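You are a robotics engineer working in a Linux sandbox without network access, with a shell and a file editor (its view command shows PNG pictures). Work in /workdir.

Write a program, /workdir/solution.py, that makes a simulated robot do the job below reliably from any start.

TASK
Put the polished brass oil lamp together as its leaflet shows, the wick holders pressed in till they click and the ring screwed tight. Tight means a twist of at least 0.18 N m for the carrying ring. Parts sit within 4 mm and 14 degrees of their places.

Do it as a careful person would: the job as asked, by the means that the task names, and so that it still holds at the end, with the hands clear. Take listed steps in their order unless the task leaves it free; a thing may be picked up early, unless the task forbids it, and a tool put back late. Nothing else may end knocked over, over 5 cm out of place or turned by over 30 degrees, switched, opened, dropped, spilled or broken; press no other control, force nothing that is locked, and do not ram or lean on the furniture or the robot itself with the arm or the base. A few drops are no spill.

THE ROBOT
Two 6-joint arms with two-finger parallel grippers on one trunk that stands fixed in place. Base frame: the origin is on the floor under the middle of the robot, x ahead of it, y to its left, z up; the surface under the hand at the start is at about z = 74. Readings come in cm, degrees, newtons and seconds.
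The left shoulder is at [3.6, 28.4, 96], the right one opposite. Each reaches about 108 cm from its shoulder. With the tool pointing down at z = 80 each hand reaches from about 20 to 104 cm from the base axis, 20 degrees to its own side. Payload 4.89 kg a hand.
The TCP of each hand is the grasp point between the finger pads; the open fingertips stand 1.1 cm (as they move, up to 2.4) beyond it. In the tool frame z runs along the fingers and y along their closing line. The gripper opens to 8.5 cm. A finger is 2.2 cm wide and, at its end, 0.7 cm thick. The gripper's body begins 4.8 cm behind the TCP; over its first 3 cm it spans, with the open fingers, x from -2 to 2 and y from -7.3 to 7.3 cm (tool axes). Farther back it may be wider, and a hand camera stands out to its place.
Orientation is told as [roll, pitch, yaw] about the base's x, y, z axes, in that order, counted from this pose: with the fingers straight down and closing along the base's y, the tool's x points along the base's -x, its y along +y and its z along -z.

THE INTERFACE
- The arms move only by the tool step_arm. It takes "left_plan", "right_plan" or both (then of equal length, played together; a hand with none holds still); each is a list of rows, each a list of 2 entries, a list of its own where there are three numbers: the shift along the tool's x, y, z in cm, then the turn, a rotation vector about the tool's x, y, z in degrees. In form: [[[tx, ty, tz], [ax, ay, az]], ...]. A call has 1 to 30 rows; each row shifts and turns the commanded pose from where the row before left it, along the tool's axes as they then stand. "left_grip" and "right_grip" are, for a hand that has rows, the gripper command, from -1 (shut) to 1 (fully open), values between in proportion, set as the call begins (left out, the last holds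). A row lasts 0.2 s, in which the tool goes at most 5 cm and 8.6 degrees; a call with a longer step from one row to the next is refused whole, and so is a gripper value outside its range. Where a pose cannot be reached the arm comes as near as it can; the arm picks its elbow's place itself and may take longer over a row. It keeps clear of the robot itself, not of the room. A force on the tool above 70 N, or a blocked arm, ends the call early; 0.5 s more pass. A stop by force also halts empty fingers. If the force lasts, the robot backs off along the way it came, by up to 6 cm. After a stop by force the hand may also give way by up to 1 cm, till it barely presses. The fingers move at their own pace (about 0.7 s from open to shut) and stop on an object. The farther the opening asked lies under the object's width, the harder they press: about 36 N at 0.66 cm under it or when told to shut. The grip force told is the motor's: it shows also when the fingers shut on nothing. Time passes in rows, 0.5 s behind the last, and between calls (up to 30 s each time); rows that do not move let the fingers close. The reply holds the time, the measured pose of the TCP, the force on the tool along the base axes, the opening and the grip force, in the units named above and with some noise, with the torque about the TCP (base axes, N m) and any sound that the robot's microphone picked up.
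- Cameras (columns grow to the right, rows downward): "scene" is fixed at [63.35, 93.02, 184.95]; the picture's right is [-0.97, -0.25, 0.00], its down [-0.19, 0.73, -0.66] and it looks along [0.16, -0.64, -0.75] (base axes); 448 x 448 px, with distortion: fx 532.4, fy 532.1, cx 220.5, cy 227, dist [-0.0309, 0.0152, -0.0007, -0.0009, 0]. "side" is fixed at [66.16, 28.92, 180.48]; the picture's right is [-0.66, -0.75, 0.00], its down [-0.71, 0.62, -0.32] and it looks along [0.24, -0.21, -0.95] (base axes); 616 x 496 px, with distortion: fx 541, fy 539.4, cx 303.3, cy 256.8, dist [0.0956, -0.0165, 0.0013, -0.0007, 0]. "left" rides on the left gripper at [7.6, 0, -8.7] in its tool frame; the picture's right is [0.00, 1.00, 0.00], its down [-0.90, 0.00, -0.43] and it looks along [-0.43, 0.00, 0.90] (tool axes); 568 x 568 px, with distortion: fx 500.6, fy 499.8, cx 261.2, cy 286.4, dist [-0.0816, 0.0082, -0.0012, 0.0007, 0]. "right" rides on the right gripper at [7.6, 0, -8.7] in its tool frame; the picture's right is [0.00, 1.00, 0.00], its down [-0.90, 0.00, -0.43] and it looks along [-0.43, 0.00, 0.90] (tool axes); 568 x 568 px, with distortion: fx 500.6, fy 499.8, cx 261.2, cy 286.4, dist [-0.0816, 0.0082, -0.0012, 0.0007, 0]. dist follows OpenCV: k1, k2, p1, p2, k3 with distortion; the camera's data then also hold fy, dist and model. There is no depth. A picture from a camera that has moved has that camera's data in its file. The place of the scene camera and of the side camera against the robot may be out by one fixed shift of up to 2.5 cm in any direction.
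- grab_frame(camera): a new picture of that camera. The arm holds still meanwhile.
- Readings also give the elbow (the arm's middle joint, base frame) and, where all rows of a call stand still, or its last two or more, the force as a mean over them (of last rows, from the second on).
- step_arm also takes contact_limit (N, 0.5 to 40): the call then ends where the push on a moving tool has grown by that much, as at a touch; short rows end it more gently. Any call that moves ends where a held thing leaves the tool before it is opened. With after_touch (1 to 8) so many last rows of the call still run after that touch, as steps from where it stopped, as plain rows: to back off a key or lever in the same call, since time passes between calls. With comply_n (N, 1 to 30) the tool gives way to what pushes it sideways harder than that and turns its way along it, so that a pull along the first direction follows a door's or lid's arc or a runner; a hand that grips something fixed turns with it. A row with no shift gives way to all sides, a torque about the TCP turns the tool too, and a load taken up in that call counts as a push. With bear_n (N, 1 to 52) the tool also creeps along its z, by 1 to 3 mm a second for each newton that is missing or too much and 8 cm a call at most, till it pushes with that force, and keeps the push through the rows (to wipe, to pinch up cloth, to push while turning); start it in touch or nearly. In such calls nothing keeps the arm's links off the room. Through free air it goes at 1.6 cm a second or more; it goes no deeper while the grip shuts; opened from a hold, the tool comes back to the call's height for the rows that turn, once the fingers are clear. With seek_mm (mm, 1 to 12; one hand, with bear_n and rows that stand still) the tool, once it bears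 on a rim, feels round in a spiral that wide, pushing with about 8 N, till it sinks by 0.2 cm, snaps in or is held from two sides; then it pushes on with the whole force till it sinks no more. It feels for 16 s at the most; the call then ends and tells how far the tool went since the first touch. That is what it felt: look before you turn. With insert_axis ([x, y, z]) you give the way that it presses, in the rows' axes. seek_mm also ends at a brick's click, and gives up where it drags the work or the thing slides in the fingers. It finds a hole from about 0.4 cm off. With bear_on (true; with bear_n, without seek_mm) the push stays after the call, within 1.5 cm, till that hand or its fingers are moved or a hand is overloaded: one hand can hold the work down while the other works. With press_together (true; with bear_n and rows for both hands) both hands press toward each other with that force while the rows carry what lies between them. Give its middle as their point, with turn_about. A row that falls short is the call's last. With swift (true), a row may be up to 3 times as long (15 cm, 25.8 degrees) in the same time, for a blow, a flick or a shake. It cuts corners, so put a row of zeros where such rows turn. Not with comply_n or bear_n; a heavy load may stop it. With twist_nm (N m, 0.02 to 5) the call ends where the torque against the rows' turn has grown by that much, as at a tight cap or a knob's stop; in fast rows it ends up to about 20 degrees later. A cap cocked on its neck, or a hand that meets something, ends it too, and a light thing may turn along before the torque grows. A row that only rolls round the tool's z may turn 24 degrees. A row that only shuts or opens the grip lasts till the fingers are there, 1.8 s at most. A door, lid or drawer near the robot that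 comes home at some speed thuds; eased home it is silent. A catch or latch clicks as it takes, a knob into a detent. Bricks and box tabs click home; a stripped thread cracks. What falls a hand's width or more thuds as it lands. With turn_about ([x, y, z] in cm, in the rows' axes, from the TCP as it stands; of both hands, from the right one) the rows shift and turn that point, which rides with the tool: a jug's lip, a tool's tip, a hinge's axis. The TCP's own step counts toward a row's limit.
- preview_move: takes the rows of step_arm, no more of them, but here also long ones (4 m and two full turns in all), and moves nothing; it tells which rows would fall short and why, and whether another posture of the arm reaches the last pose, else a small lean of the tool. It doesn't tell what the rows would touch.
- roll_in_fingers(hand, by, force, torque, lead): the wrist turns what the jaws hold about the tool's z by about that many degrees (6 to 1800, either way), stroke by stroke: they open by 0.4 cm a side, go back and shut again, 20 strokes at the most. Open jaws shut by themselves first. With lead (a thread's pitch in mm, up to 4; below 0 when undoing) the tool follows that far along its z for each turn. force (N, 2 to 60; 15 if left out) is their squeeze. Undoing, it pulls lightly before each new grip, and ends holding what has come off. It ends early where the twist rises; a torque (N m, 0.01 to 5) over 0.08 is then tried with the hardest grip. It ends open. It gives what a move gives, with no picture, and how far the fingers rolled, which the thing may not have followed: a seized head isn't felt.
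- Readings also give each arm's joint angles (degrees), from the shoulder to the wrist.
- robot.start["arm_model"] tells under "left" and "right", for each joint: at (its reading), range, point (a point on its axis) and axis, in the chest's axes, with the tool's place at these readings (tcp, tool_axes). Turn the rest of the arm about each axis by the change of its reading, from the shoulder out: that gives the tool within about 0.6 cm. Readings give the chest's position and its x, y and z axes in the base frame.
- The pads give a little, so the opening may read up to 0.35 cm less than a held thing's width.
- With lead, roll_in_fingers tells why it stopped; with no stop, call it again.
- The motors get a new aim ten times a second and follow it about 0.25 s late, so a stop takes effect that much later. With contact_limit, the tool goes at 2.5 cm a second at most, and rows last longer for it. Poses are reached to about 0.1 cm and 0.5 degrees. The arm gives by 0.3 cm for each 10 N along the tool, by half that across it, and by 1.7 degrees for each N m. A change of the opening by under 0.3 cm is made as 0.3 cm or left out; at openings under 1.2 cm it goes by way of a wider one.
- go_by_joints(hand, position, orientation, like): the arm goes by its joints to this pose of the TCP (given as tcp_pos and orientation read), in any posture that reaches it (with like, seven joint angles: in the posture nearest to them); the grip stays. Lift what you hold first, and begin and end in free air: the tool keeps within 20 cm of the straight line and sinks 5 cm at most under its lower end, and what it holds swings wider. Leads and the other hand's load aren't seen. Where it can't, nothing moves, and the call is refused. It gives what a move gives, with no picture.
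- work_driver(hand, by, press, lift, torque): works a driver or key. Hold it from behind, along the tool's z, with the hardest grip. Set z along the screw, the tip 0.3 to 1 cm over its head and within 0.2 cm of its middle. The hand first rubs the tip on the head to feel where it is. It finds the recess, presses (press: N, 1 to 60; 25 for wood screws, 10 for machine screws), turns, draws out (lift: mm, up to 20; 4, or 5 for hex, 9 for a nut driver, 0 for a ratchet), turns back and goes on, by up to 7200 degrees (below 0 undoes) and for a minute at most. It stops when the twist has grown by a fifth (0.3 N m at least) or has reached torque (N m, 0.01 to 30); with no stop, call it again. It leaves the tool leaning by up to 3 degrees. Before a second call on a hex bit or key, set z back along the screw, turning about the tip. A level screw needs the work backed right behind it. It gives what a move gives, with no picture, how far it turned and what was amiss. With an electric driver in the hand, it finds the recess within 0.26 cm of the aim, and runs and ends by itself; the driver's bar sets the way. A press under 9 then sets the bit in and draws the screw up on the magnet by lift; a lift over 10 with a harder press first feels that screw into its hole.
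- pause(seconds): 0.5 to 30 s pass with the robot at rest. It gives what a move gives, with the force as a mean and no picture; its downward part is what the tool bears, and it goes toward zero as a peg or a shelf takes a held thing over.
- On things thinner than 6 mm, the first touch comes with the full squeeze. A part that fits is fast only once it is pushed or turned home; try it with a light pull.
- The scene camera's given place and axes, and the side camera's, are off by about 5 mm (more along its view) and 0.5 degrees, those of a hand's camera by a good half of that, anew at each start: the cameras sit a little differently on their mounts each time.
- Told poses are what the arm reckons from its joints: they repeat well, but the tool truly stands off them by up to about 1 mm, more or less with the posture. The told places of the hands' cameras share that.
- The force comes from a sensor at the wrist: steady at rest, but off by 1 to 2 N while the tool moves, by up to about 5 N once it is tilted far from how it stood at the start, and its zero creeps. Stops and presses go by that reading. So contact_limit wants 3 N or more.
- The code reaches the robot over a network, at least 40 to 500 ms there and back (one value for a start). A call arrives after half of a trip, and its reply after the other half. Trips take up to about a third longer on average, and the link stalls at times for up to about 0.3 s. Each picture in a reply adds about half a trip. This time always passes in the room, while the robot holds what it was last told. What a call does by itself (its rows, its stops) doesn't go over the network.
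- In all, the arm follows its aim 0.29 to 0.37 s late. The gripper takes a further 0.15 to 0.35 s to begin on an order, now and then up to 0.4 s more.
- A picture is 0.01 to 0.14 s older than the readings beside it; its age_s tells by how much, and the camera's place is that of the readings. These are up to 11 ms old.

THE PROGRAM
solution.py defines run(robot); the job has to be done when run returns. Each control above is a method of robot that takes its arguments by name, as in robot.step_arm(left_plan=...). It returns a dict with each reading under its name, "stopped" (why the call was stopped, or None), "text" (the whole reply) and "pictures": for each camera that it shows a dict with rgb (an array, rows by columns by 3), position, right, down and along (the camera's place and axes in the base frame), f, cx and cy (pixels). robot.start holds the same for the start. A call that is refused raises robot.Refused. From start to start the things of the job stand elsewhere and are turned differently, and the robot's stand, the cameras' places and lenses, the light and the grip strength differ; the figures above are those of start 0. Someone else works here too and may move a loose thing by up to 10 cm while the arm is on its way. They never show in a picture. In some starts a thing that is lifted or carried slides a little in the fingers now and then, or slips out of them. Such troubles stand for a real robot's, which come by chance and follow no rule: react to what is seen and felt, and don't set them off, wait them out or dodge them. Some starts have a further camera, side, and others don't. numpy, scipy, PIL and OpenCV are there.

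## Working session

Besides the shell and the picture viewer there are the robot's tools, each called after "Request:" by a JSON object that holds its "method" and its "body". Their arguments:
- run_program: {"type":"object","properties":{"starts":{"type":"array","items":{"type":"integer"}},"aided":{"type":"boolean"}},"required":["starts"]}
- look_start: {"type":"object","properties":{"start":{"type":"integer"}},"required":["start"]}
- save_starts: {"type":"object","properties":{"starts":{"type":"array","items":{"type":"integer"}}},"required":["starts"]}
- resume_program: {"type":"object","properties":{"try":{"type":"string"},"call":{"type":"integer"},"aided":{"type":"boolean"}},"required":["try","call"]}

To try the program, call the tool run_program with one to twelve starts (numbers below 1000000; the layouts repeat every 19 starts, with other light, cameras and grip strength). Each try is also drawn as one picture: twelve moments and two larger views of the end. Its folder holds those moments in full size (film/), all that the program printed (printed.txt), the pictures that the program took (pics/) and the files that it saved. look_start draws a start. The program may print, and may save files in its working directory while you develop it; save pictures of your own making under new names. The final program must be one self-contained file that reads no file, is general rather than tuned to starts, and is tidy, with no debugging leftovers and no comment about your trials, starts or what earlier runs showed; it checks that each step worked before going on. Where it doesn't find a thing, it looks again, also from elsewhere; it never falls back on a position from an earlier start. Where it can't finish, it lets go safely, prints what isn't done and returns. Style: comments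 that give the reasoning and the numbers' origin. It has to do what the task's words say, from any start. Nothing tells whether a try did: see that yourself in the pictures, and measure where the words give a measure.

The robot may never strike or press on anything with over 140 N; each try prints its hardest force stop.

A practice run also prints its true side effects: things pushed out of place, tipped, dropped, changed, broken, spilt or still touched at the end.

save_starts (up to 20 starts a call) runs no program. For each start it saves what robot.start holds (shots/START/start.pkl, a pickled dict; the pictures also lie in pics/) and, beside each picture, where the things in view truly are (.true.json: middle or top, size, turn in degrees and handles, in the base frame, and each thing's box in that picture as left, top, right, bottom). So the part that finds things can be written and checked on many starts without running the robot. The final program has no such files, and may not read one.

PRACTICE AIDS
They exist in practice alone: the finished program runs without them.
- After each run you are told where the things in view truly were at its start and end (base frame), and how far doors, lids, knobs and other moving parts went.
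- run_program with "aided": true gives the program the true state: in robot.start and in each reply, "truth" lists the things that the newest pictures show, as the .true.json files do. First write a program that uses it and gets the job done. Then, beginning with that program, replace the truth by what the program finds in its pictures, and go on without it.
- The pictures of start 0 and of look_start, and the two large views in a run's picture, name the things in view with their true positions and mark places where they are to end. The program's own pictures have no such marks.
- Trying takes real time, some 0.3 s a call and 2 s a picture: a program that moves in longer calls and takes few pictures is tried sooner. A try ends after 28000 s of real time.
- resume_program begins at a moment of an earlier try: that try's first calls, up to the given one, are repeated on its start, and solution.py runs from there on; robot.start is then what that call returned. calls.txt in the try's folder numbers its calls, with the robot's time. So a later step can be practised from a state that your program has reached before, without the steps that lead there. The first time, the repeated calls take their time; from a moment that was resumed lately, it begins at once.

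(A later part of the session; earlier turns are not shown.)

```bash
cd /workdir/runs; for s in 100 103 107; do echo == $s; awk '/CARRY carrying ring/{buf=""} {buf=buf "\n" $0} /fingers lost it|not seen in its/{print buf; exit}' 015_start$s/log.txt | grep -E '^#|force on the tool exc|70 N' | grep -vE 'seen|held|down' | sed 's/array//g; s/  */ /g; s/stopped in row//; s/the torque grew by the amount//' | cut -c1-140 | awk '$2=="twist"{printf "%s/%s ", $3,$4; next} {print}'; done
```

```text
== 100
# CARRY carrying ring left grip 0 h0 l0 > h-16 l-0 0.7 [68. 24. 76.7] [81.03 9.9 92.21]
# lined [0.02 0.01 0.09] [-0.18 0.06 0.22] [([ 0.1, -0.7, -0.8, 0.3, 0. , -0.4]), ([ 0. , 0.4, -0. , -0.1, -0.1, 0.4])] [([ 0.8, 213. ]), ([
# lowered [0.04 0.05 0.51] [-1.1 0.6 1. ]
# turn 0 None 0.47 [ 1.7 -1.3 1.5] [0.15, 0.4, 0.0] -99.8
# turn 1 None 0.55 [-3. 2.2 3.4] [0.03, 0.38, 0.01] -100.1
# turn 2 None 0.33 [ 1.6 -1.2 3.4] [0.04, 0.47, 0.03] -100.2
# turn 3 None 0.44 [-2.5 -0.6 3.7] [0.0, 0.45, 0.0] -100.1
# turn 4 None 0.34 [ 2.2 -2.9 2.8] [0.02, 0.45, 0.02] -99.9
# turn 5 None 0.21 [-1.7 2.5 3.3] [0.16, 0.6, 0.03] -99.9
# turn 6 None 0.09 [0.2 0.4 4.7] [0.08, 0.35, 0.05] -99.7
# turn 7 None 0.21 [-2.7 0.2 3.9] [-0.13, 0.41, 0.04] -99.8
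# turn 8 None 0.12 [ 2.2 -0.2 1.9] [-0.04, 0.13, 0.04] -100.0
# turn 9 None 0.08 [-0.6 2.8 4. ] [-0.02, 0.45, 0.02] -100.2
# turn 10 None 0.04 [ 4.6 -3.1 4.7] [0.04, 0.37, 0.04] -100.3
# turn 11 None -0.12 [-1.4 0.3 3.8] [0.07, 0.57, 0.04] -99.9
# turn 12  8 (left hand):  -0.04 [0. 1.1 1.6] [-0.03, 0.12, -0.16] -8.1
0.123/-10.7 0.143/-14.6 0.177/-18.7 0.16/-22.8 0.21/-26.5 0.243/-30.6 0.267/-34.5 0.287/-38.4 0.243/-42.6 0.163/-46.6 0.13/-50.8 0.053/-54.8 # turn 13 None -0.22 [ 1.8 -5.2 2.5] [0.09, 0.21, -0.06] -100.8
# carrying ring: the fingers lost it while screwing
== 103
# CARRY carrying ring left grip 0 h-30 l0 > h-16 l-0 0.7 [80. -8. 76.7] [80.95 9.98 92.23]
# lined [ 0.04 -0.01 -0.1 ] [-0.12 0.5 -1.05] [([-0.2, -0.2, 0.7, 0.4, -0.2, 1.5]), ([ 0.4, 0.2, -0. , 0.1, 0.1, 0.2])] [([ 0.73, 211. ]), (
# lowered [-0.01 0.07 0.61] [2.1 1.8 1.8]
# turn 0 None 0.59 [ 3.1 -0.4 3.5] [0.02, 0.07, 0.02] -99.8
# turn 1 None 0.36 [-1.8 1.2 4.6] [0.12, 0.22, 0.04] -99.9
# turn 2 None 0.46 [2.8 2.1 4.1] [-0.05, 0.01, 0.03] -100.0
# turn 3 None 0.31 [-3.3 -0.7 4.1] [0.08, 0.23, 0.03] -100.3
# turn 4 None 0.22 [ 3.3 -0.9 3. ] [-0.06, -0.01, 0.03] -100.0
# turn 5 None 0.21 [-3.7 -0.7 4.2] [0.18, 0.17, 0.04] -100.0
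# turn 6 None 0.17 [4.6 0.1 4.8] [0.03, 0.08, 0.04] -100.2
# turn 7 None 0.04 [-2.2 1.2 6. ] [0.07, 0.23, 0.05] -100.0
# turn 8 None 0.03 [ 3.2 -1.7 3.6] [0.0, -0.03, 0.04] -100.2
# turn 9 None -0.04 [-3.6 0.1 4. ] [0.03, 0.3, 0.01] -100.0
# turn 10 None -0.07 [6. 0.9 2.6] [-0.14, 0.12, 0.05] -100.2
# turn 11 None -0.26 [-0.1 -0.1 3.9] [0.12, -0.21, 0.02] -100.0
# carrying ring: the fingers lost it while screwing
== 107
# CARRY carrying ring left grip 0 h30 l0 > h-17 l-0 0.8 [68. 24. 76.74] [80.93 5. 92.26]
# lined [ 0.01 -0.03 -0.04] [-0.06 0.11 0.14] [([-0.1, 0.1, 0.1, 0.2, -0. , -0.2]), ([ 0.3, 0.2, 0.2, -0.1, 0.1, -0. ])] [([ 0.88, 203. ]), 
# lowered [0.03 0.06 0.6 ] [0.8 0.4 1.1]
# turn 0 None 0.57 [ 5.3 -1.5 2.2] [-0.08, -0.02, 0.03] -99.7
# turn 1 None 0.45 [-2.6 2.6 4.5] [-0.08, 0.09, 0.03] -100.0
# turn 2 None 0.31 [ 2.8 -3.1 4.2] [0.05, 0.16, 0.04] -100.0
# turn 3 None 0.26 [0.3 0.6 4.6] [-0.1, 0.09, 0.04] -100.0
# turn 4 None 0.22 [2.2 1.1 4.1] [-0.11, 0.1, 0.03] -99.6
# turn 5 None 0.2 [-2. 2.8 4. ] [-0.1, 0.03, 0.04] -99.6
# turn 6 None 0.12 [ 1.9 -2.7 4.2] [-0.04, 0.08, 0.03] -99.9
# turn 7 None 0.13 [-2.1 2.5 3.5] [-0.07, 0.06, 0.03] -100.0
# turn 8 None 0.1 [ 4.4 -2. 2.7] [-0.04, 0.05, 0.02] -99.9
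# turn 9 None -0.02 [-3.2 2.2 3.5] [-0.04, -0.07, 0.04] -100.1
# turn 10 None -0.06 [ 5.6 -1.6 4.6] [-0.01, 0.15, 0.04] -100.2
# turn 11 None -0.12 [-5.1 1.7 3.5] [-0.04, 0.04, 0.03] -99.9
# turn 12  8 (left hand):  -0.12 [-0.1 0.6 0.8] [-0.03, -0.01, -0.2] -15.2
0.153/-18.0 0.183/-22.0 0.22/-26.0 0.243/-29.9 0.247/-33.8 0.19/-37.9 0.137/-42.0 0.107/-46.1 0.05/-50.2 0.05/-85.9 0.087/-89.8 0.083/-93.8 0.103/-97.7 0.103/-101.7 0.143/-105.6 0.16/-109.7 0.193/-113.7 0.23/-117.7 0.267/-121.5 0.317/-125.3 # seated carrying ring [ 0. -0. 0.] 0.11 161
# seated carrying ring [ 0.01 0.01 -0.1 ] 0.35 51
# seated carrying ring [ 0. -0. 0.] 0.19 95
# seated carrying ring [ 0. 0.01 -0.01] 0.28 92
```

```bash
cd /workdir/runs; for s in 100 103; do echo == $s; grep -B16 -A6 'fingers lost it' 015_start$s/log.txt | grep -vE '^#' | cut -c1-210 ; done; echo; grep -A22 'turn 12' 015_start107/log.txt | head -24 | cut -c1-150
```

```text
== 100
304 647.8 L 2  [81.09, 9.93, 96.67] h-64 l0 F [0.9, 0.5, 0.1] [-0.1, 0.17, 0.19] 3.89  
305 648.9 L 1  [81.09, 9.93, 96.67] h-64 l0 F [0.85, 0.65, 0.14] [-0.16, 0.2, 0.14] 3.89  
306 650.0 L 1  [81.09, 9.93, 96.67] h-64 l0 F [0.89, 0.67, 0.15] [-0.13, 0.19, 0.14] 3.89  
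307 651.1 L 1  [81.09, 9.93, 96.67] h-64 l0 F [0.9, 0.67, 0.14] [-0.11, 0.18, 0.11] 3.89  
308 652.4 L 2  [81.09, 9.94, 96.65] h-68 l0 F [0.4, 0.8, 1.0] [-0.15, 0.09, 0.09] 3.8  
309 653.5 L 1  [81.09, 9.94, 96.65] h-68 l-0 F [0.33, 0.79, 1.02] [-0.15, 0.1, 0.06] 3.8  
310 654.6 L 1  [81.09, 9.94, 96.65] h-68 l-0 F [0.39, 0.73, 1.03] [-0.15, 0.06, 0.04] 3.8  
311 655.7 L 1  [81.09, 9.94, 96.65] h-68 l-0 F [0.38, 0.72, 1.03] [-0.17, 0.11, 0.06] 3.8  
312 658.0 L 4 {'twist_nm': 0.1, 'bear_n': 3} [81.1, 9.84, 96.53] h-114 l0 F [3.1, -5.0, 1.7] [0.09, 0.21, -0.06] 0.68  
313 660.4 L 1 {'grip': 0.22} [81.1, 9.84, 96.52] h-114 l0 F [1.04, -0.13, -0.44] [-0.03, 0.13, 0.0] 5.17  
314 663.0 L 9  [81.08, 9.94, 96.71] h66 l-0 F [1.0, 0.5, 0.0] [-0.08, 0.13, 0.01] 5.17  
315 664.9 L 1 {'grip': -1.0} [81.13, 9.91, 96.7] h66 l-0 F [2.41, 0.04, 0.17] [-0.07, 0.15, -0.04] 0.65  
316 666.0 L 1  [81.13, 9.91, 96.7] h66 l-0 F [3.55, -0.47, 0.2] [-0.07, 0.21, -0.04] 0.65  
317 670.7 L 22  [68.25, 23.83, 96.17] h0 l2 F [-1.9, 0.6, -14.5] [0.0, 0.26, 0.03] 0.68 stopped in row 20 (left hand): the force on the tool passed its limit at 70 N (the readings are from after the stop); the 
318 672.0 L 30 {'contact_limit': 5} [68.33, 23.85, 96.2] h0 l2 F [0.0, 0.2, -19.8] [-0.02, 0.18, 0.0] 0.68 stopped in row 2 (left hand): TOUCH ['stops so far: 1, the hardest at 70 N']
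319 673.6 L 1 {'grip': -0.56} [68.34, 23.86, 96.23] h0 l2 F [-0.46, 0.44, -4.94] [-0.11, 0.14, 0.02] 1.93  ['stops so far: 1, the hardest at 70 N']
320 675.3 L 4  [68.34, 23.85, 101.22] h0 l2 F [1.0, 0.9, 0.4] [-0.13, 0.16, -0.02] 1.93  ['stops so far: 1, the hardest at 70 N']
== 103
255 534.4 L 1 {'grip': 0.22} [80.95, 9.96, 96.62] h-114 l1 F [0.59, 0.12, 0.03] [-0.02, 0.14, 0.0] 5.2  
256 536.8 L 9  [81.01, 9.89, 96.67] h66 l-1 F [0.1, 0.1, -0.4] [-0.02, 0.0, 0.03] 5.2  
257 538.3 L 1 {'grip': -1.0} [80.94, 9.95, 96.64] h66 l-1 F [-1.9, 0.78, -0.06] [0.07, 0.05, 0.0] 3.84  
258 539.1 L 1  [80.94, 9.95, 96.64] h66 l-1 F [-2.79, 1.18, -0.07] [0.06, 0.09, 0.0] 3.84  
259 542.3 L 12 {'twist_nm': 0.1, 'bear_n': 3} [81.07, 9.93, 96.59] h-114 l1 F [6.0, 1.0, 1.6] [-0.14, 0.12, 0.05] 3.81  
260 544.0 L 1 {'grip': 0.22} [81.08, 9.93, 96.59] h-114 l1 F [0.62, 0.62, 0.03] [-0.1, 0.07, 0.01] 5.2  
261 546.4 L 9  [81.04, 9.94, 96.5] h67 l-1 F [0.5, -0.5, 0.3] [0.07, 0.06, 0.02] 5.2  
262 547.8 L 1 {'grip': -1.0} [81.08, 9.94, 96.54] h67 l-1 F [0.65, 0.02, 0.34] [0.0, 0.04, 0.0] 3.84  
263 548.7 L 1  [81.08, 9.94, 96.54] h67 l-1 F [0.31, 0.35, 0.43] [-0.08, 0.08, 0.0] 3.84  
264 552.3 L 13 {'twist_nm': 0.1, 'bear_n': 3} [80.99, 9.92, 96.4] h-114 l0 F [-0.1, 0.0, 2.9] [0.12, -0.21, 0.02] 0.68  
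265 554.0 L 1 {'grip': 0.22} [81.0, 9.93, 96.26] h-114 l1 F [0.11, -0.04, 0.72] [0.02, 0.0, 0.01] 5.24  
266 556.4 L 9  [81.04, 9.95, 96.68] h67 l-1 F [0.1, 0.2, 0.2] [0.0, -0.01, 0.02] 5.24  
267 557.9 L 1 {'grip': -1.0} [81.02, 9.98, 96.7] h66 l-1 F [-0.4, 0.84, 0.42] [-0.06, 0.08, 0.0] 0.68  
268 558.7 L 1  [81.02, 9.98, 96.7] h66 l-1 F [-1.09, 1.32, 0.42] [-0.07, 0.1, 0.0] 0.68  
269 563.5 L 23  [79.14, -7.61, 96.24] h-31 l1 F [-1.9, 0.9, -16.0] [0.16, 0.02, 0.06] 0.68 stopped in row 21 (left hand): the force on the tool passed its limit at 70 N (the readings are from after the stop); t
270 564.6 L 30 {'contact_limit': 5} [79.14, -7.65, 96.24] h-31 l1 F [-0.8, 0.5, -18.8] [0.14, 0.1, 0.04] 0.68 stopped in row 2 (left hand): TOUCH ['stops so far: 1, the hardest at 70 N']
271 565.8 L 1 {'grip': -0.56} [79.19, -7.6, 96.29] h-31 l1 F [-0.6, 0.53, -5.44] [-0.03, 0.02, 0.01] 1.92  ['stops so far: 1, the hardest at 70 N']
272 567.3 L 4  [79.1, -7.5, 100.57] h-31 l2 F [-0.2, 0.0, 0.1] [0.0, -0.03, 0.01] 1.92  ['left hand out of reach, approached as far as the arm can: row 4 (row 4: joint 3 at its end (1 is at the shoulder); short

#   turn 12 stopped in row 8 (left hand): the torque grew by the amount  -0.12 [-0.1  0.6  0.8] [-0.03, -0.01, -0.2] -15.2
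242 516.0 L 2  [80.96, 5.04, 96.65] h-35 l0 F [0.0, 0.3, 0.3] [-0.06, -0.04, 0.27] 3.92  
243 516.9 L 1  [80.96, 5.04, 96.65] h-35 l0 F [-0.09, 0.36, 0.31] [-0.07, -0.04, 0.19] 3.92  
244 517.9 L 1  [80.96, 5.04, 96.65] h-35 l0 F [-0.1, 0.38, 0.29] [-0.05, -0.04, 0.16] 3.92  
245 518.8 L 1  [80.96, 5.04, 96.65] h-35 l0 F [-0.11, 0.35, 0.29] [-0.06, -0.07, 0.11] 3.92  
#   twist 0.153 -18.0 
246 520.0 L 2  [80.96, 5.04, 96.65] h-39 l0 F [0.0, 0.4, 0.2] [-0.07, -0.03, 0.28] 3.92  
247 521.0 L 1  [80.96, 5.04, 96.65] h-39 l0 F [0.14, 0.4, 0.31] [-0.06, -0.04, 0.24] 3.92  
248 521.9 L 1  [80.96, 5.04, 96.65] h-39 l0 F [0.19, 0.44, 0.3] [-0.08, -0.01, 0.17] 3.92  
249 522.9 L 1  [80.96, 5.04, 96.65] h-39 l0 F [0.17, 0.42, 0.29] [-0.12, -0.03, 0.14] 3.92  
#   twist 0.183 -22.0 
250 524.0 L 2  [80.97, 5.04, 96.65] h-43 l0 F [-0.2, 0.6, 0.0] [-0.1, -0.07, 0.35] 3.92  
251 525.0 L 1  [80.97, 5.04, 96.65] h-43 l0 F [0.02, 0.6, -0.01] [-0.1, -0.07, 0.26] 3.92  
252 525.9 L 1  [80.97, 5.04, 96.65] h-43 l0 F [0.03, 0.64, -0.05] [-0.11, 0.01, 0.23] 3.92  
253 526.9 L 1  [80.97, 5.04, 96.65] h-43 l0 F [0.04, 0.63, -0.05] [-0.1, -0.05, 0.17] 3.92  
#   twist 0.22 -26.0 
254 528.0 L 2  [80.97, 5.04, 96.65] h-47 l0 F [0.3, 0.1, -0.2] [-0.02, 0.0, 0.37] 3.92  
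255 528.9 L 1  [80.97, 5.04, 96.65] h-47 l0 F [0.42, 0.17, -0.16] [-0.09, 0.01, 0.29] 3.92  
256 530.0 L 1  [80.97, 5.04, 96.65] h-47 l0 F [0.46, 0.24, -0.17] [-0.07, 0.04, 0.25] 3.92  
257 530.9 L 1  [80.97, 5.04, 96.65] h-47 l0 F [0.47, 0.22, -0.19] [-0.03, 0.02, 0.19] 3.92  
#   twist 0.243 -29.9 
258 532.1 L 2  [80.97, 5.04, 96.64] h-50 l0 F [-0.1, 0.6, 0.5] [-0.11, -0.02, 0.38] 3.92  
259 533.1 L 1  [80.97, 5.04, 96.64] h-51 l0 F [-0.02, 0.71, 0.41] [-0.14, -0.06, 0.31] 3.92  
```

```bash
cd /workdir; ls dev runs | head -120; wc -l dev/m[0-9]_*.py
```

```text
dev:
base0.py
dbg.py
e1.py
e2.py
e3.py
e4.py
e5.py
e6.py
ed.py
geomfit.py
grid.py
kin0.py
lib.py
m0_head.py
m1_mesh.py
m2_parts.py
m3_vision.py
m4_robot.py
m5_find.py
m6_arms.py
m7_plan.py
m8_bench.py
m9_job.py
mk.sh
mont.py
t1.py
t_detect.py
t_geo.py
t_plan.py

runs:
002_start0
003_start0
004_start0
005_start0
006_start0
007_start0
007_start1
007_start10
007_start11
007_start2
007_start3
007_start4
007_start5
007_start6
007_start7
007_start8
007_start9
008_start1
009_start1
010_start1
011_start1
011_start2
011_start3
011_start4
012_start3
013_start3
014_start3
015_start100
015_start101
015_start102
015_start103
015_start104
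015_start105
015_start106
015_start107
   85 dev/m0_head.py
   94 dev/m1_mesh.py
  109 dev/m2_parts.py
  299 dev/m3_vision.py
  168 dev/m4_robot.py
  147 dev/m5_find.py
  173 dev/m6_arms.py
  175 dev/m7_plan.py
  251 dev/m8_bench.py
  385 dev/m9_job.py
 1886 total
```

```bash
cd /workdir/dev; cat m9_job.py
```

```text
# ------------------------------------------------------------------ the job

TIGHT = 0.3         # N m: well over the 0.18 asked, for the scatter of the reading
ORDER = (*STACK, WICK, SHADE)


class Job(Bench):
    """Takes the parts and fits them to the lamp."""

    def __init__(self, robot):
        super().__init__(robot)
        self.fast = []                         # the wick holders that have clicked, and the ring once it is tight

    def goals(self, kind):
        """Where the next part of this kind is to go. The far sockets come first: a hand reaches them over the near ones."""
        places = self.free_places(kind, self.lamp)
        return [max(places, key=lambda place: place.pose()[0, 3])] if kind is WICK else places

    def shadowed(self):
        """A part that the lamp will have put out of reach when its turn comes, with a carry to a
        better spot; or None."""
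        built = {kind: Thing(kind, self.lamp[0].T @ pose((0, 0, SEAT[kind]))) for kind in STACK}
        for thing in self.loose():
            earlier = [kind for kind in STACK if ORDER.index(kind) < ORDER.index(thing.kind)]
            room = self.room([thing] + [t for t in self.things if t.kind in earlier],
                             [apply(built[kind].T, kind.mesh.skin) for kind in earlier])
            if earlier and not thing.place and not is_handy(thing.kind, thing.T, room):
                goals = sockets(built[FONT]) if thing.kind is WICK else [on_rod(self.lamp[0], thing.kind)]
                plan = detour(thing, goals, self.room([thing]), (), 1)
                if plan:
                    return thing, plan
        return None

    def make_ready(self):
        """Moves such parts out while only the foot stands in the way."""
        for _ in range(5):
            move = self.shadowed()
            if not move:
                break
            self.carry(*move)

    def choose(self, kind, goals, failed):
        """The part of this kind that has the shortest route to a goal, and its first carry."""
        rooms = {thing: self.room([thing]) for thing in self.loose() if thing.kind is kind}
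        direct = [(thing, best_transfer(kind, thing.T, goals, room, failed)) for thing, room in rooms.items()]
        best = min((pair for pair in direct if pair[1]), key=lambda pair: pair[1].cost, default=None)
        # Over a cost of 4 the arm is near its limits, and it pays to put the part down on the way.
        for count in () if best and best[1].cost < 4 else (1,) if best else (1, 2):
            for thing, room in rooms.items():
                plan = detour(thing, goals, room, failed, count)
                if plan and (not best or plan.cost < best[1].cost + 0.5):
                    return thing, plan
        if best:
            return best
        raise Lost(f'no hand can get the {kind.name} to its place')

    def mount(self, kind):
        """Gets one part of this kind onto the lamp, with new tries after any trouble."""
        failed = []
        for _ in range(16):
            if not any(t.kind is kind for t in self.loose()):
                self.search([kind])
            things = [t for t in self.loose() if t.kind is kind]
            if not things:
                raise Lost(f'the {kind.name} is nowhere to be seen')
            thing = next((t for t in things if t.place and t.place.host in self.lamp), None)
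            if not thing or (kind is RING and thing not in self.fast):
                thing, plan = self.choose(kind, [on_rod(self.lamp[0], kind)] if kind is RING else self.goals(kind), failed)
                if not self.carry(thing, plan):
                    failed.append(plan)
            elif self.finish(thing):
                self.lamp.append(thing)
                return
        raise Lost(f'the {kind.name} would not go on')

    def finish(self, thing):
        """Presses a wick holder home, and makes sure by sight that the part sits in its place."""
        hand = min(HANDS, key=lambda h: norm(self.arms.tool(h)[:3, 3] - thing.middle))
        try:
            if thing.kind is WICK and thing not in self.fast:
                self.press(thing, hand)
        except Trouble as trouble:
            print(f'{thing.kind.name}: {trouble}')
        for heading in (None, -60, 60, 0):
            view = self.look(hand) if heading is None else self.glance(thing.middle, heading, 30)
            if view and self.is_seated(thing, view):
                return thing.kind is not WICK or thing in self.fast
        print(f'{thing.kind.name}: it is not seen in its place')
        self.lose(thing)
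        return False

    def carry(self, thing, plan):
        """Takes a part and puts it in its next place. Tells whether that went as planned."""
        origin = thing.place or Place(None, thing.T, 360)
        try:
            self.take(thing, plan)
            self.put(thing, plan)
            return True
        except Trouble as trouble:
            print(f'{thing.kind.name}: {trouble}')
            self.recover(thing, plan, origin)
            return False

    def recover(self, thing, plan, origin):
        """Ends a failed carry: a part that is still held goes back, a dropped one is sought."""
        hand = plan.hand
        if thing.hand and self.holds(plan):
            try:
                self.put(thing, Transfer(0, hand, plan.grip, thing.T, plan.opening, origin, 0))
            except Trouble:
                if thing.hand and self.holds(plan):
                    self.set_down(hand)
        if thing.hand:
            self.lose(thing)
            self.arms.grip(hand, plan.opening)
            self.arms.rise(hand, 3)
        self.search([thing.kind])

    def set_down(self, hand):
        """The last resort: lowers the held part until something bears it, and lets go."""
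        arms, tool = self.arms, self.arms.tool(hand)
        arms.follow(hand, [shifted(tool, (self.table - tool[2, 3]) * Z)], step=0.5, contact_limit=5)
        self.lose(self.held(hand))
        arms.grip(hand, min(arms.opening(hand) + 1.2, FULL_OPEN))
        arms.rise(hand, RISE)

    def withdraw(self, hand):
        if self.held(hand):
            self.set_down(hand)
        self.move(hand, PARK[hand])

    # -------------------------------------------------------------- taking

    def holds(self, plan):
        # Closed on nothing, the opening reads 0; a part that slid may be held where it is slimmer.
        return self.arms.opening(plan.hand) > min(0.35 * plan.grip.width, 0.5)

    def in_hand_play(self, thing, grip, shift=0.12, swing=2.5, rest=1.0):
        """The pads fix a part along their closing line; it can slide between them and swing about that line."""
        across = unit(np.cross(Y, thing.T[:3, 2]) + 1e-3 * X)
        frame = pose(apply(thing.T, grip.point), np.c_[across, Y, np.cross(across, Y)])
        spin = 0 if not thing.kind.spin else 2.0 if thing.kind in (BRACKET, FONT) else 0.7
        return Play([thing], frame, (shift, 0.04 * rest, shift), (0.7 * rest, swing, spin * rest))

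    def find_in_hand(self, thing, grip, views):
        """Allows for a slide in the fingers. Tells whether there was one."""
        before, share = thing.T, support(views, thing, self.things)[0]
        gain = sweep(views, self.things, self.in_hand_play(thing, grip, 1.2, 30, 0))
        if gain > 0.05:
            fit(views, self.things, [self.in_hand_play(thing, grip)], (5, 3, 2))
            print('  swept', round(gain, 2), (thing.T - before)[:3, 3], rotvec(thing.T[:3, :3] @ before[:3, :3].T), share, support(views, thing, self.things))
            if support(views, thing, self.things)[0] > share + 0.1:
                return True
        thing.T = before
        return False

    def take(self, thing, plan):
        """Looks at the part from close by, grips it and lifts it."""
        arms, hand, grip = self.arms, plan.hand, plan.grip
        self.move(hand, shifted(thing.T @ inverse(plan.held), RISE * Z), plan.opening, RISE)
        view, before = self.look(hand), thing.middle
        fit([view], self.things, [sliding([thing], 0.3, 3 if thing.kind.spin or thing.T[2, 2] < 0.9 else 0)], (10, 5, 3, 2))
        share, count = support([view], thing, self.things)
        print('  seen', thing.kind.name, thing.middle - before, round(share, 2), count)
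        if share < 0.65 or norm(thing.middle - before) > 0.7:
            self.lose(thing)
            raise Trouble('it is not where it was')
        if self.notice(view):
            raise Trouble('something was moved near it')
        tool = thing.T @ inverse(plan.held)
        stopped = arms.follow(hand, [shifted(tool, (RISE - 1) * Z), shifted(tool, 0.8 * Z)], step=1.5, contact_limit=6)
        if not stopped:
            arms.settle(hand, shifted(tool, 0.8 * Z), 0.08)
            arms.follow(hand, [tool], step=0.2, contact_limit=5)
        print('  down', stopped, (arms.tool(hand) - tool)[:3, 3])
        reached = norm((arms.tool(hand) - tool)[:3, 3]) < 0.25
        allowed = 0.55 * grip.width if grip.rough or grip.width < 0.7 else 0.4
        if not reached or abs(arms.grip(hand, 0) - grip.width) > allowed:
            arms.grip(hand, plan.opening)
            arms.rise(hand, RISE)
            if not thing.place:
                self.lose(thing)
            raise Trouble('the fingers missed it' if reached else 'the fingers met something')
        held = inverse(arms.tool(hand)) @ thing.T
        thing.T, thing.hand, thing.place = shifted(held, -apply(held, grip.point)[1] * Y), hand, None
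        arms.rise(hand, RISE, 1.2)
        view, before = self.look(hand), thing.T
        fit([view], self.things, [self.in_hand_play(thing, grip)], (6, 3, 2))
        self.find_in_hand(thing, grip, [view])
        change = inverse(before) @ thing.T
        print('  held', arms.opening(hand), apply(change, grip.point) - grip.point, rotvec(change[:3, :3]), support([view], thing, self.things))

    # -------------------------------------------------------------- putting

    def seat(self, thing, plan, height=0.0):
        """The tool's pose with the held part so high over its place."""
        return shifted(plan.place.pose(plan.angle), height * Z) @ inverse(thing.T)

    def host_plays(self, place):
        if place.host in self.lamp:
            # The foot is loose; bracket and font can also turn a little on the square rod.
            return [Play(self.lamp, self.lamp[0].T, (0.15, 0.15, 0.04), (0.1, 0.1, 1.5))] + [
                sliding([part], 0.03, 2) for part in self.lamp[1:] if part is place.host]
        return [Play([place.host], pose(place.pose()[:3, 3]), (0.15, 0.15, 0.04), (0, 0, 0.2))] if place.host else []

    def line_up(self, thing, plan, height):
        """Brings the held part over its place, at this height over its seat, by both hands' cameras."""
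        arms, hand, place = self.arms, plan.hand, plan.place
        for _ in range(4):
            before = self.seat(thing, plan, height)
            if norm((arms.tool(hand) - before)[:3, 3]) > 1.5:
                self.move(hand, shifted(before, 1.0 * Z), down=height + 1)
            arms.go(hand, [before], step=0.5)
            side = place.host and self.watch(place.pose()[:3, 3] + (height + 0.2) * Z, hand, height)
            views = [self.look(hand)] + ([side] if side else [])
            if not self.holds(plan):
                raise Trouble('it slipped out of the fingers')
            plays = [self.in_hand_play(thing, plan.grip)] + [wobble(view, 0.15) for view in views[1:]]
            fit(views, self.things, plays + self.host_plays(place), (8, 4, 2, 2))
            slid = self.find_in_hand(thing, plan.grip, views)
            goal = self.seat(thing, plan, height)
            print('  lined', (goal - before)[:3, 3], rotvec(goal[:3, :3] @ before[:3, :3].T), [p.used.round(1) for p in plays],
                  [np.round(support([v], t, self.things), 2) for v in views for t in (thing, place.host) if t])
            if self.room().spare(hand, self.seat(thing, plan), plan.grip.width) < -0.45:
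                raise Trouble('it slid too far in the fingers')
            if not slid and norm((goal - before)[:3, 3]) < 0.3:
                return
        raise Trouble('it would not line up')

    def lower(self, thing, plan):
        """Lowers the lined-up part until it meets something. Tells whether it has reached its seat."""
        arms, hand, place = self.arms, plan.hand, plan.place
        seat = self.seat(thing, plan)
        # A wick holder stops 0.2 short of its click, the ring at its thread.
        near_enough = 1.0 if not place.host else THREAD + 0.17 if place.screwed else 0.45

        def height():
            return arms.tool(hand)[2, 3] - seat[2, 3]

        def sink(line):
            # Slowly onto the rod's tip and over its taper (2 cm), faster along it, slowly onto the seat.
            for left, step in ([(place.depth - 2.6, 0.15), (0.7, 0.5)] if place.depth > 3.5 else []) + [(-0.4, 0.1)]:
                if left < height() and arms.follow(hand, [shifted(line, left * Z)], step=step, contact_limit=5):
                    break
            print('  lowered', (arms.tool(hand) - seat)[:3, 3], arms.load(hand))

        arms.settle(hand, shifted(seat, (place.depth + 0.6) * Z))
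        arms.tare(hand)
        sink(seat)
        if self.holds(plan) and height() > max(place.depth - 0.35, near_enough):
            # It stands on the rim. At 7 N the feeling drags far less than the 10 N that would shift the foot.
            felt = arms.hold_still(hand, bear_n=7, seek_mm=4, insert_axis=(-arms.tool(hand)[2, :3]).tolist())
            print('  felt', (arms.tool(hand) - seat)[:3, 3], felt)
            if near_enough < height() < place.depth - 0.35:
                sink(shifted(arms.tool(hand), -height() * Z))
        if not self.holds(plan):
            raise Trouble('it slipped out of the fingers')
        return height() < near_enough

    def put(self, thing, plan):
        """Takes the held part to its place, works it in and lets go."""
        arms, hand, place, kind = self.arms, plan.hand, plan.place, thing.kind
        height, angle, arms.heard = place.depth + 0.6, plan.angle, ''
        # A square hole that catches on the rod's taper is tried a little turned.
        for more in (0, 0, 5, -5, 10, -10) if kind in (BRACKET, FONT) else (0, 0, 0):
            plan.angle = angle + more
            self.line_up(thing, plan, height)
            if self.lower(thing, plan):
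                break
            arms.go(hand, [shifted(arms.tool(hand), (self.seat(thing, plan, height) - arms.tool(hand))[2, 3] * Z)], step=0.7)
        else:
            raise Trouble('it would not go in')
        if place.screwed:
            self.screw(thing, plan)
            plan.angle = heading_of((inverse(place.pose()) @ arms.tool(hand) @ thing.T)[:3, 0])
            self.fast.append(thing)
        self.let_go(thing, plan, 1.5 if kind is WICK and place.host else max(place.depth + 1.5, 3))
        thing.T, thing.place = place.pose(plan.angle), place if place.host else None
        if kind is WICK and arms.heard:
            self.fast.append(thing)

    def let_go(self, thing, plan, rise):
        arms, hand = self.arms, plan.hand
        thing.T, thing.hand = arms.tool(hand) @ thing.T, None
        arms.grip(hand, plan.opening)
        arms.rise(hand, rise, 2)

    # -------------------------------------------------------------- making fast

    def straddle(self, thing, hand):
        """A tool pose, near the present one, in which the fingers bear on a wick holder's shoulder with the
        wick between them: level, by their lower edges, or upright, by their tips. Slanted, they would slide off."""
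        room, now, tip = self.room([thing]), self.arms.tool(hand), fingertip(0.5)
        ways = [(lean, (1.1, 0, tip - 0.9)) for lean in (90, 84, 78)] + [(lean, (0, 0, tip)) for lean in (0, 10, -10)]
        tools = [pose(apply(thing.T, WICK_SHOULDER * Z), tool_axes(heading, lean)) @ pose(-vec(*contact))
                 for lean, contact in ways for heading in heading_of(now[:3, 1]) + np.arange(0, 360, 15)]
        for tool in sorted(tools, key=lambda T: strain(hand, T) + norm(rotvec(now[:3, :3].T @ T[:3, :3])) / 40):
            if room.column(hand, shifted(tool, -0.3 * Z), 2, 2.4) >= 0:
                return tool
        raise Trouble('there is no room to press it')

    def press(self, thing, hand):
        """Pushes a wick holder down in its socket until it clicks. That may take 45 N, and a grip slips on
        the polished brass at about 22. The fingers are shut, or the sloping shoulder would wedge them apart.
        The push grows by steps and is kept free of side loads, for the foot is loose."""
        arms, tool = self.arms, self.straddle(thing, hand)
        # Before the click it stands 0.2 higher.
        self.move(hand, shifted(tool, 0.9 * Z), 2.4)
        arms.go(hand, [shifted(tool, 0.35 * Z)], step=0.3)
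        arms.tare(hand)
        arms.heard = ''
        arms.grip(hand, 0)
        for _ in range(16):
            load = arms.load(hand)
            print('  press', (arms.tool(hand) - tool)[:3, 3], load, arms.opening(hand), arms.heard)
            if arms.heard or load[2] > 52 or arms.tool(hand)[2, 3] < tool[2, 3] - 0.8:
                break
            arms.relieve(hand, vec(load[0], load[1], -6))
        # The push is let off only so far that no step can turn into a pull.
        for _ in range(8):
            load = arms.load(hand)
            if load[2] > 7:
                arms.relieve(hand, vec(load[0], load[1], min(0.5 * load[2], 12)))
                print('  eased', (arms.tool(hand) - tool)[:3, 3], arms.load(hand))
        arms.grip(hand, 2.4)
        arms.rise(hand, 2.5)
        if not arms.heard:
            raise Trouble('it did not click')
        self.fast.append(thing)

    def tighten(self, hand):
        """Turns the ring on in small steps. From its first bite the twist grows by about 0.006 N m a degree."""
        arms = self.arms
        for n in range(14):
            arms.rows(hand, [[[0, 0, 0], [0, 0, 2]]] * 2)
            twist = arms.twist(hand)
            print('  twist', round(twist, 3), arms.joints(hand)[5], arms.heard)
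            if twist > TIGHT or (n > 3 and twist < 0.07):
                break
        return twist > TIGHT - 0.06

    def screw(self, thing, plan):
        """Screws the ring down in half turns, after each of which the fingers find it as before.
        Each ends with the last joint at -100 degrees, which leaves it 70 for the tightening."""
        arms, hand = self.arms, plan.hand
        self.move(OTHER[hand], PARK[OTHER[hand]])
        level = self.seat(thing, plan)[2, 3]
        for stroke in range(24):
            way = arms.joints(hand)[5] + 100
            if way > 3:
                count = int(np.ceil(way / 15))
                stopped = arms.rows(hand, [[[0, 0, 0], [0, 0, way / count]]] * count, twist_nm=0.1, bear_n=3)
                print('  turn', stroke, stopped and stopped[:60], round(arms.tool(hand)[2, 3] - level, 2), arms.load(hand), arms.reply[hand + '_moment'], arms.joints(hand)[5])
                if stopped and self.tighten(hand):
                    return
                if stopped:
                    continue
            load = arms.load(hand)
            arms.grip(hand, plan.grip.width + 1.2)
            # A side load shows that the tool's axis lies off the rod's, by half of what the arm gave.
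            drift = 0.01 * load * (1, 1, 0) * (norm(load[:2]) > 2.5)
            # The ring sinks by its pitch of about 0.1 cm a turn; the hand must not sink faster.
            drift[2] = level + max(THREAD - 0.05 * stroke, 0) - arms.tool(hand)[2, 3]
            arms.rows(hand, [[(drift @ arms.tool(hand)[:3, :3]).tolist(), [0, 0, 0]]] + [[[0, 0, 0], [0, 0, -22.5]]] * 8)
            if abs(arms.grip(hand, 0) - plan.grip.width) > 0.5:
                raise Trouble('the fingers lost it while screwing')
        raise Trouble('it would not get tight')


def run(robot):
    job = Job(robot)
    steps = [*STACK, WICK, WICK, WICK, WICK, SHADE, SHADE]
    try:
        job.survey()
        job.make_ready()
        while steps:
            job.mount(steps[0])
            steps.pop(0)
    except (Trouble, Lost) as trouble:
        print(f'Stopped: {trouble}. Not done: {", ".join(kind.name for kind in steps)}.')
    for hand in HANDS:
        try:
            job.withdraw(hand)
        except Trouble as trouble:
            print(f'The {hand} hand is not parked: {trouble}')
```

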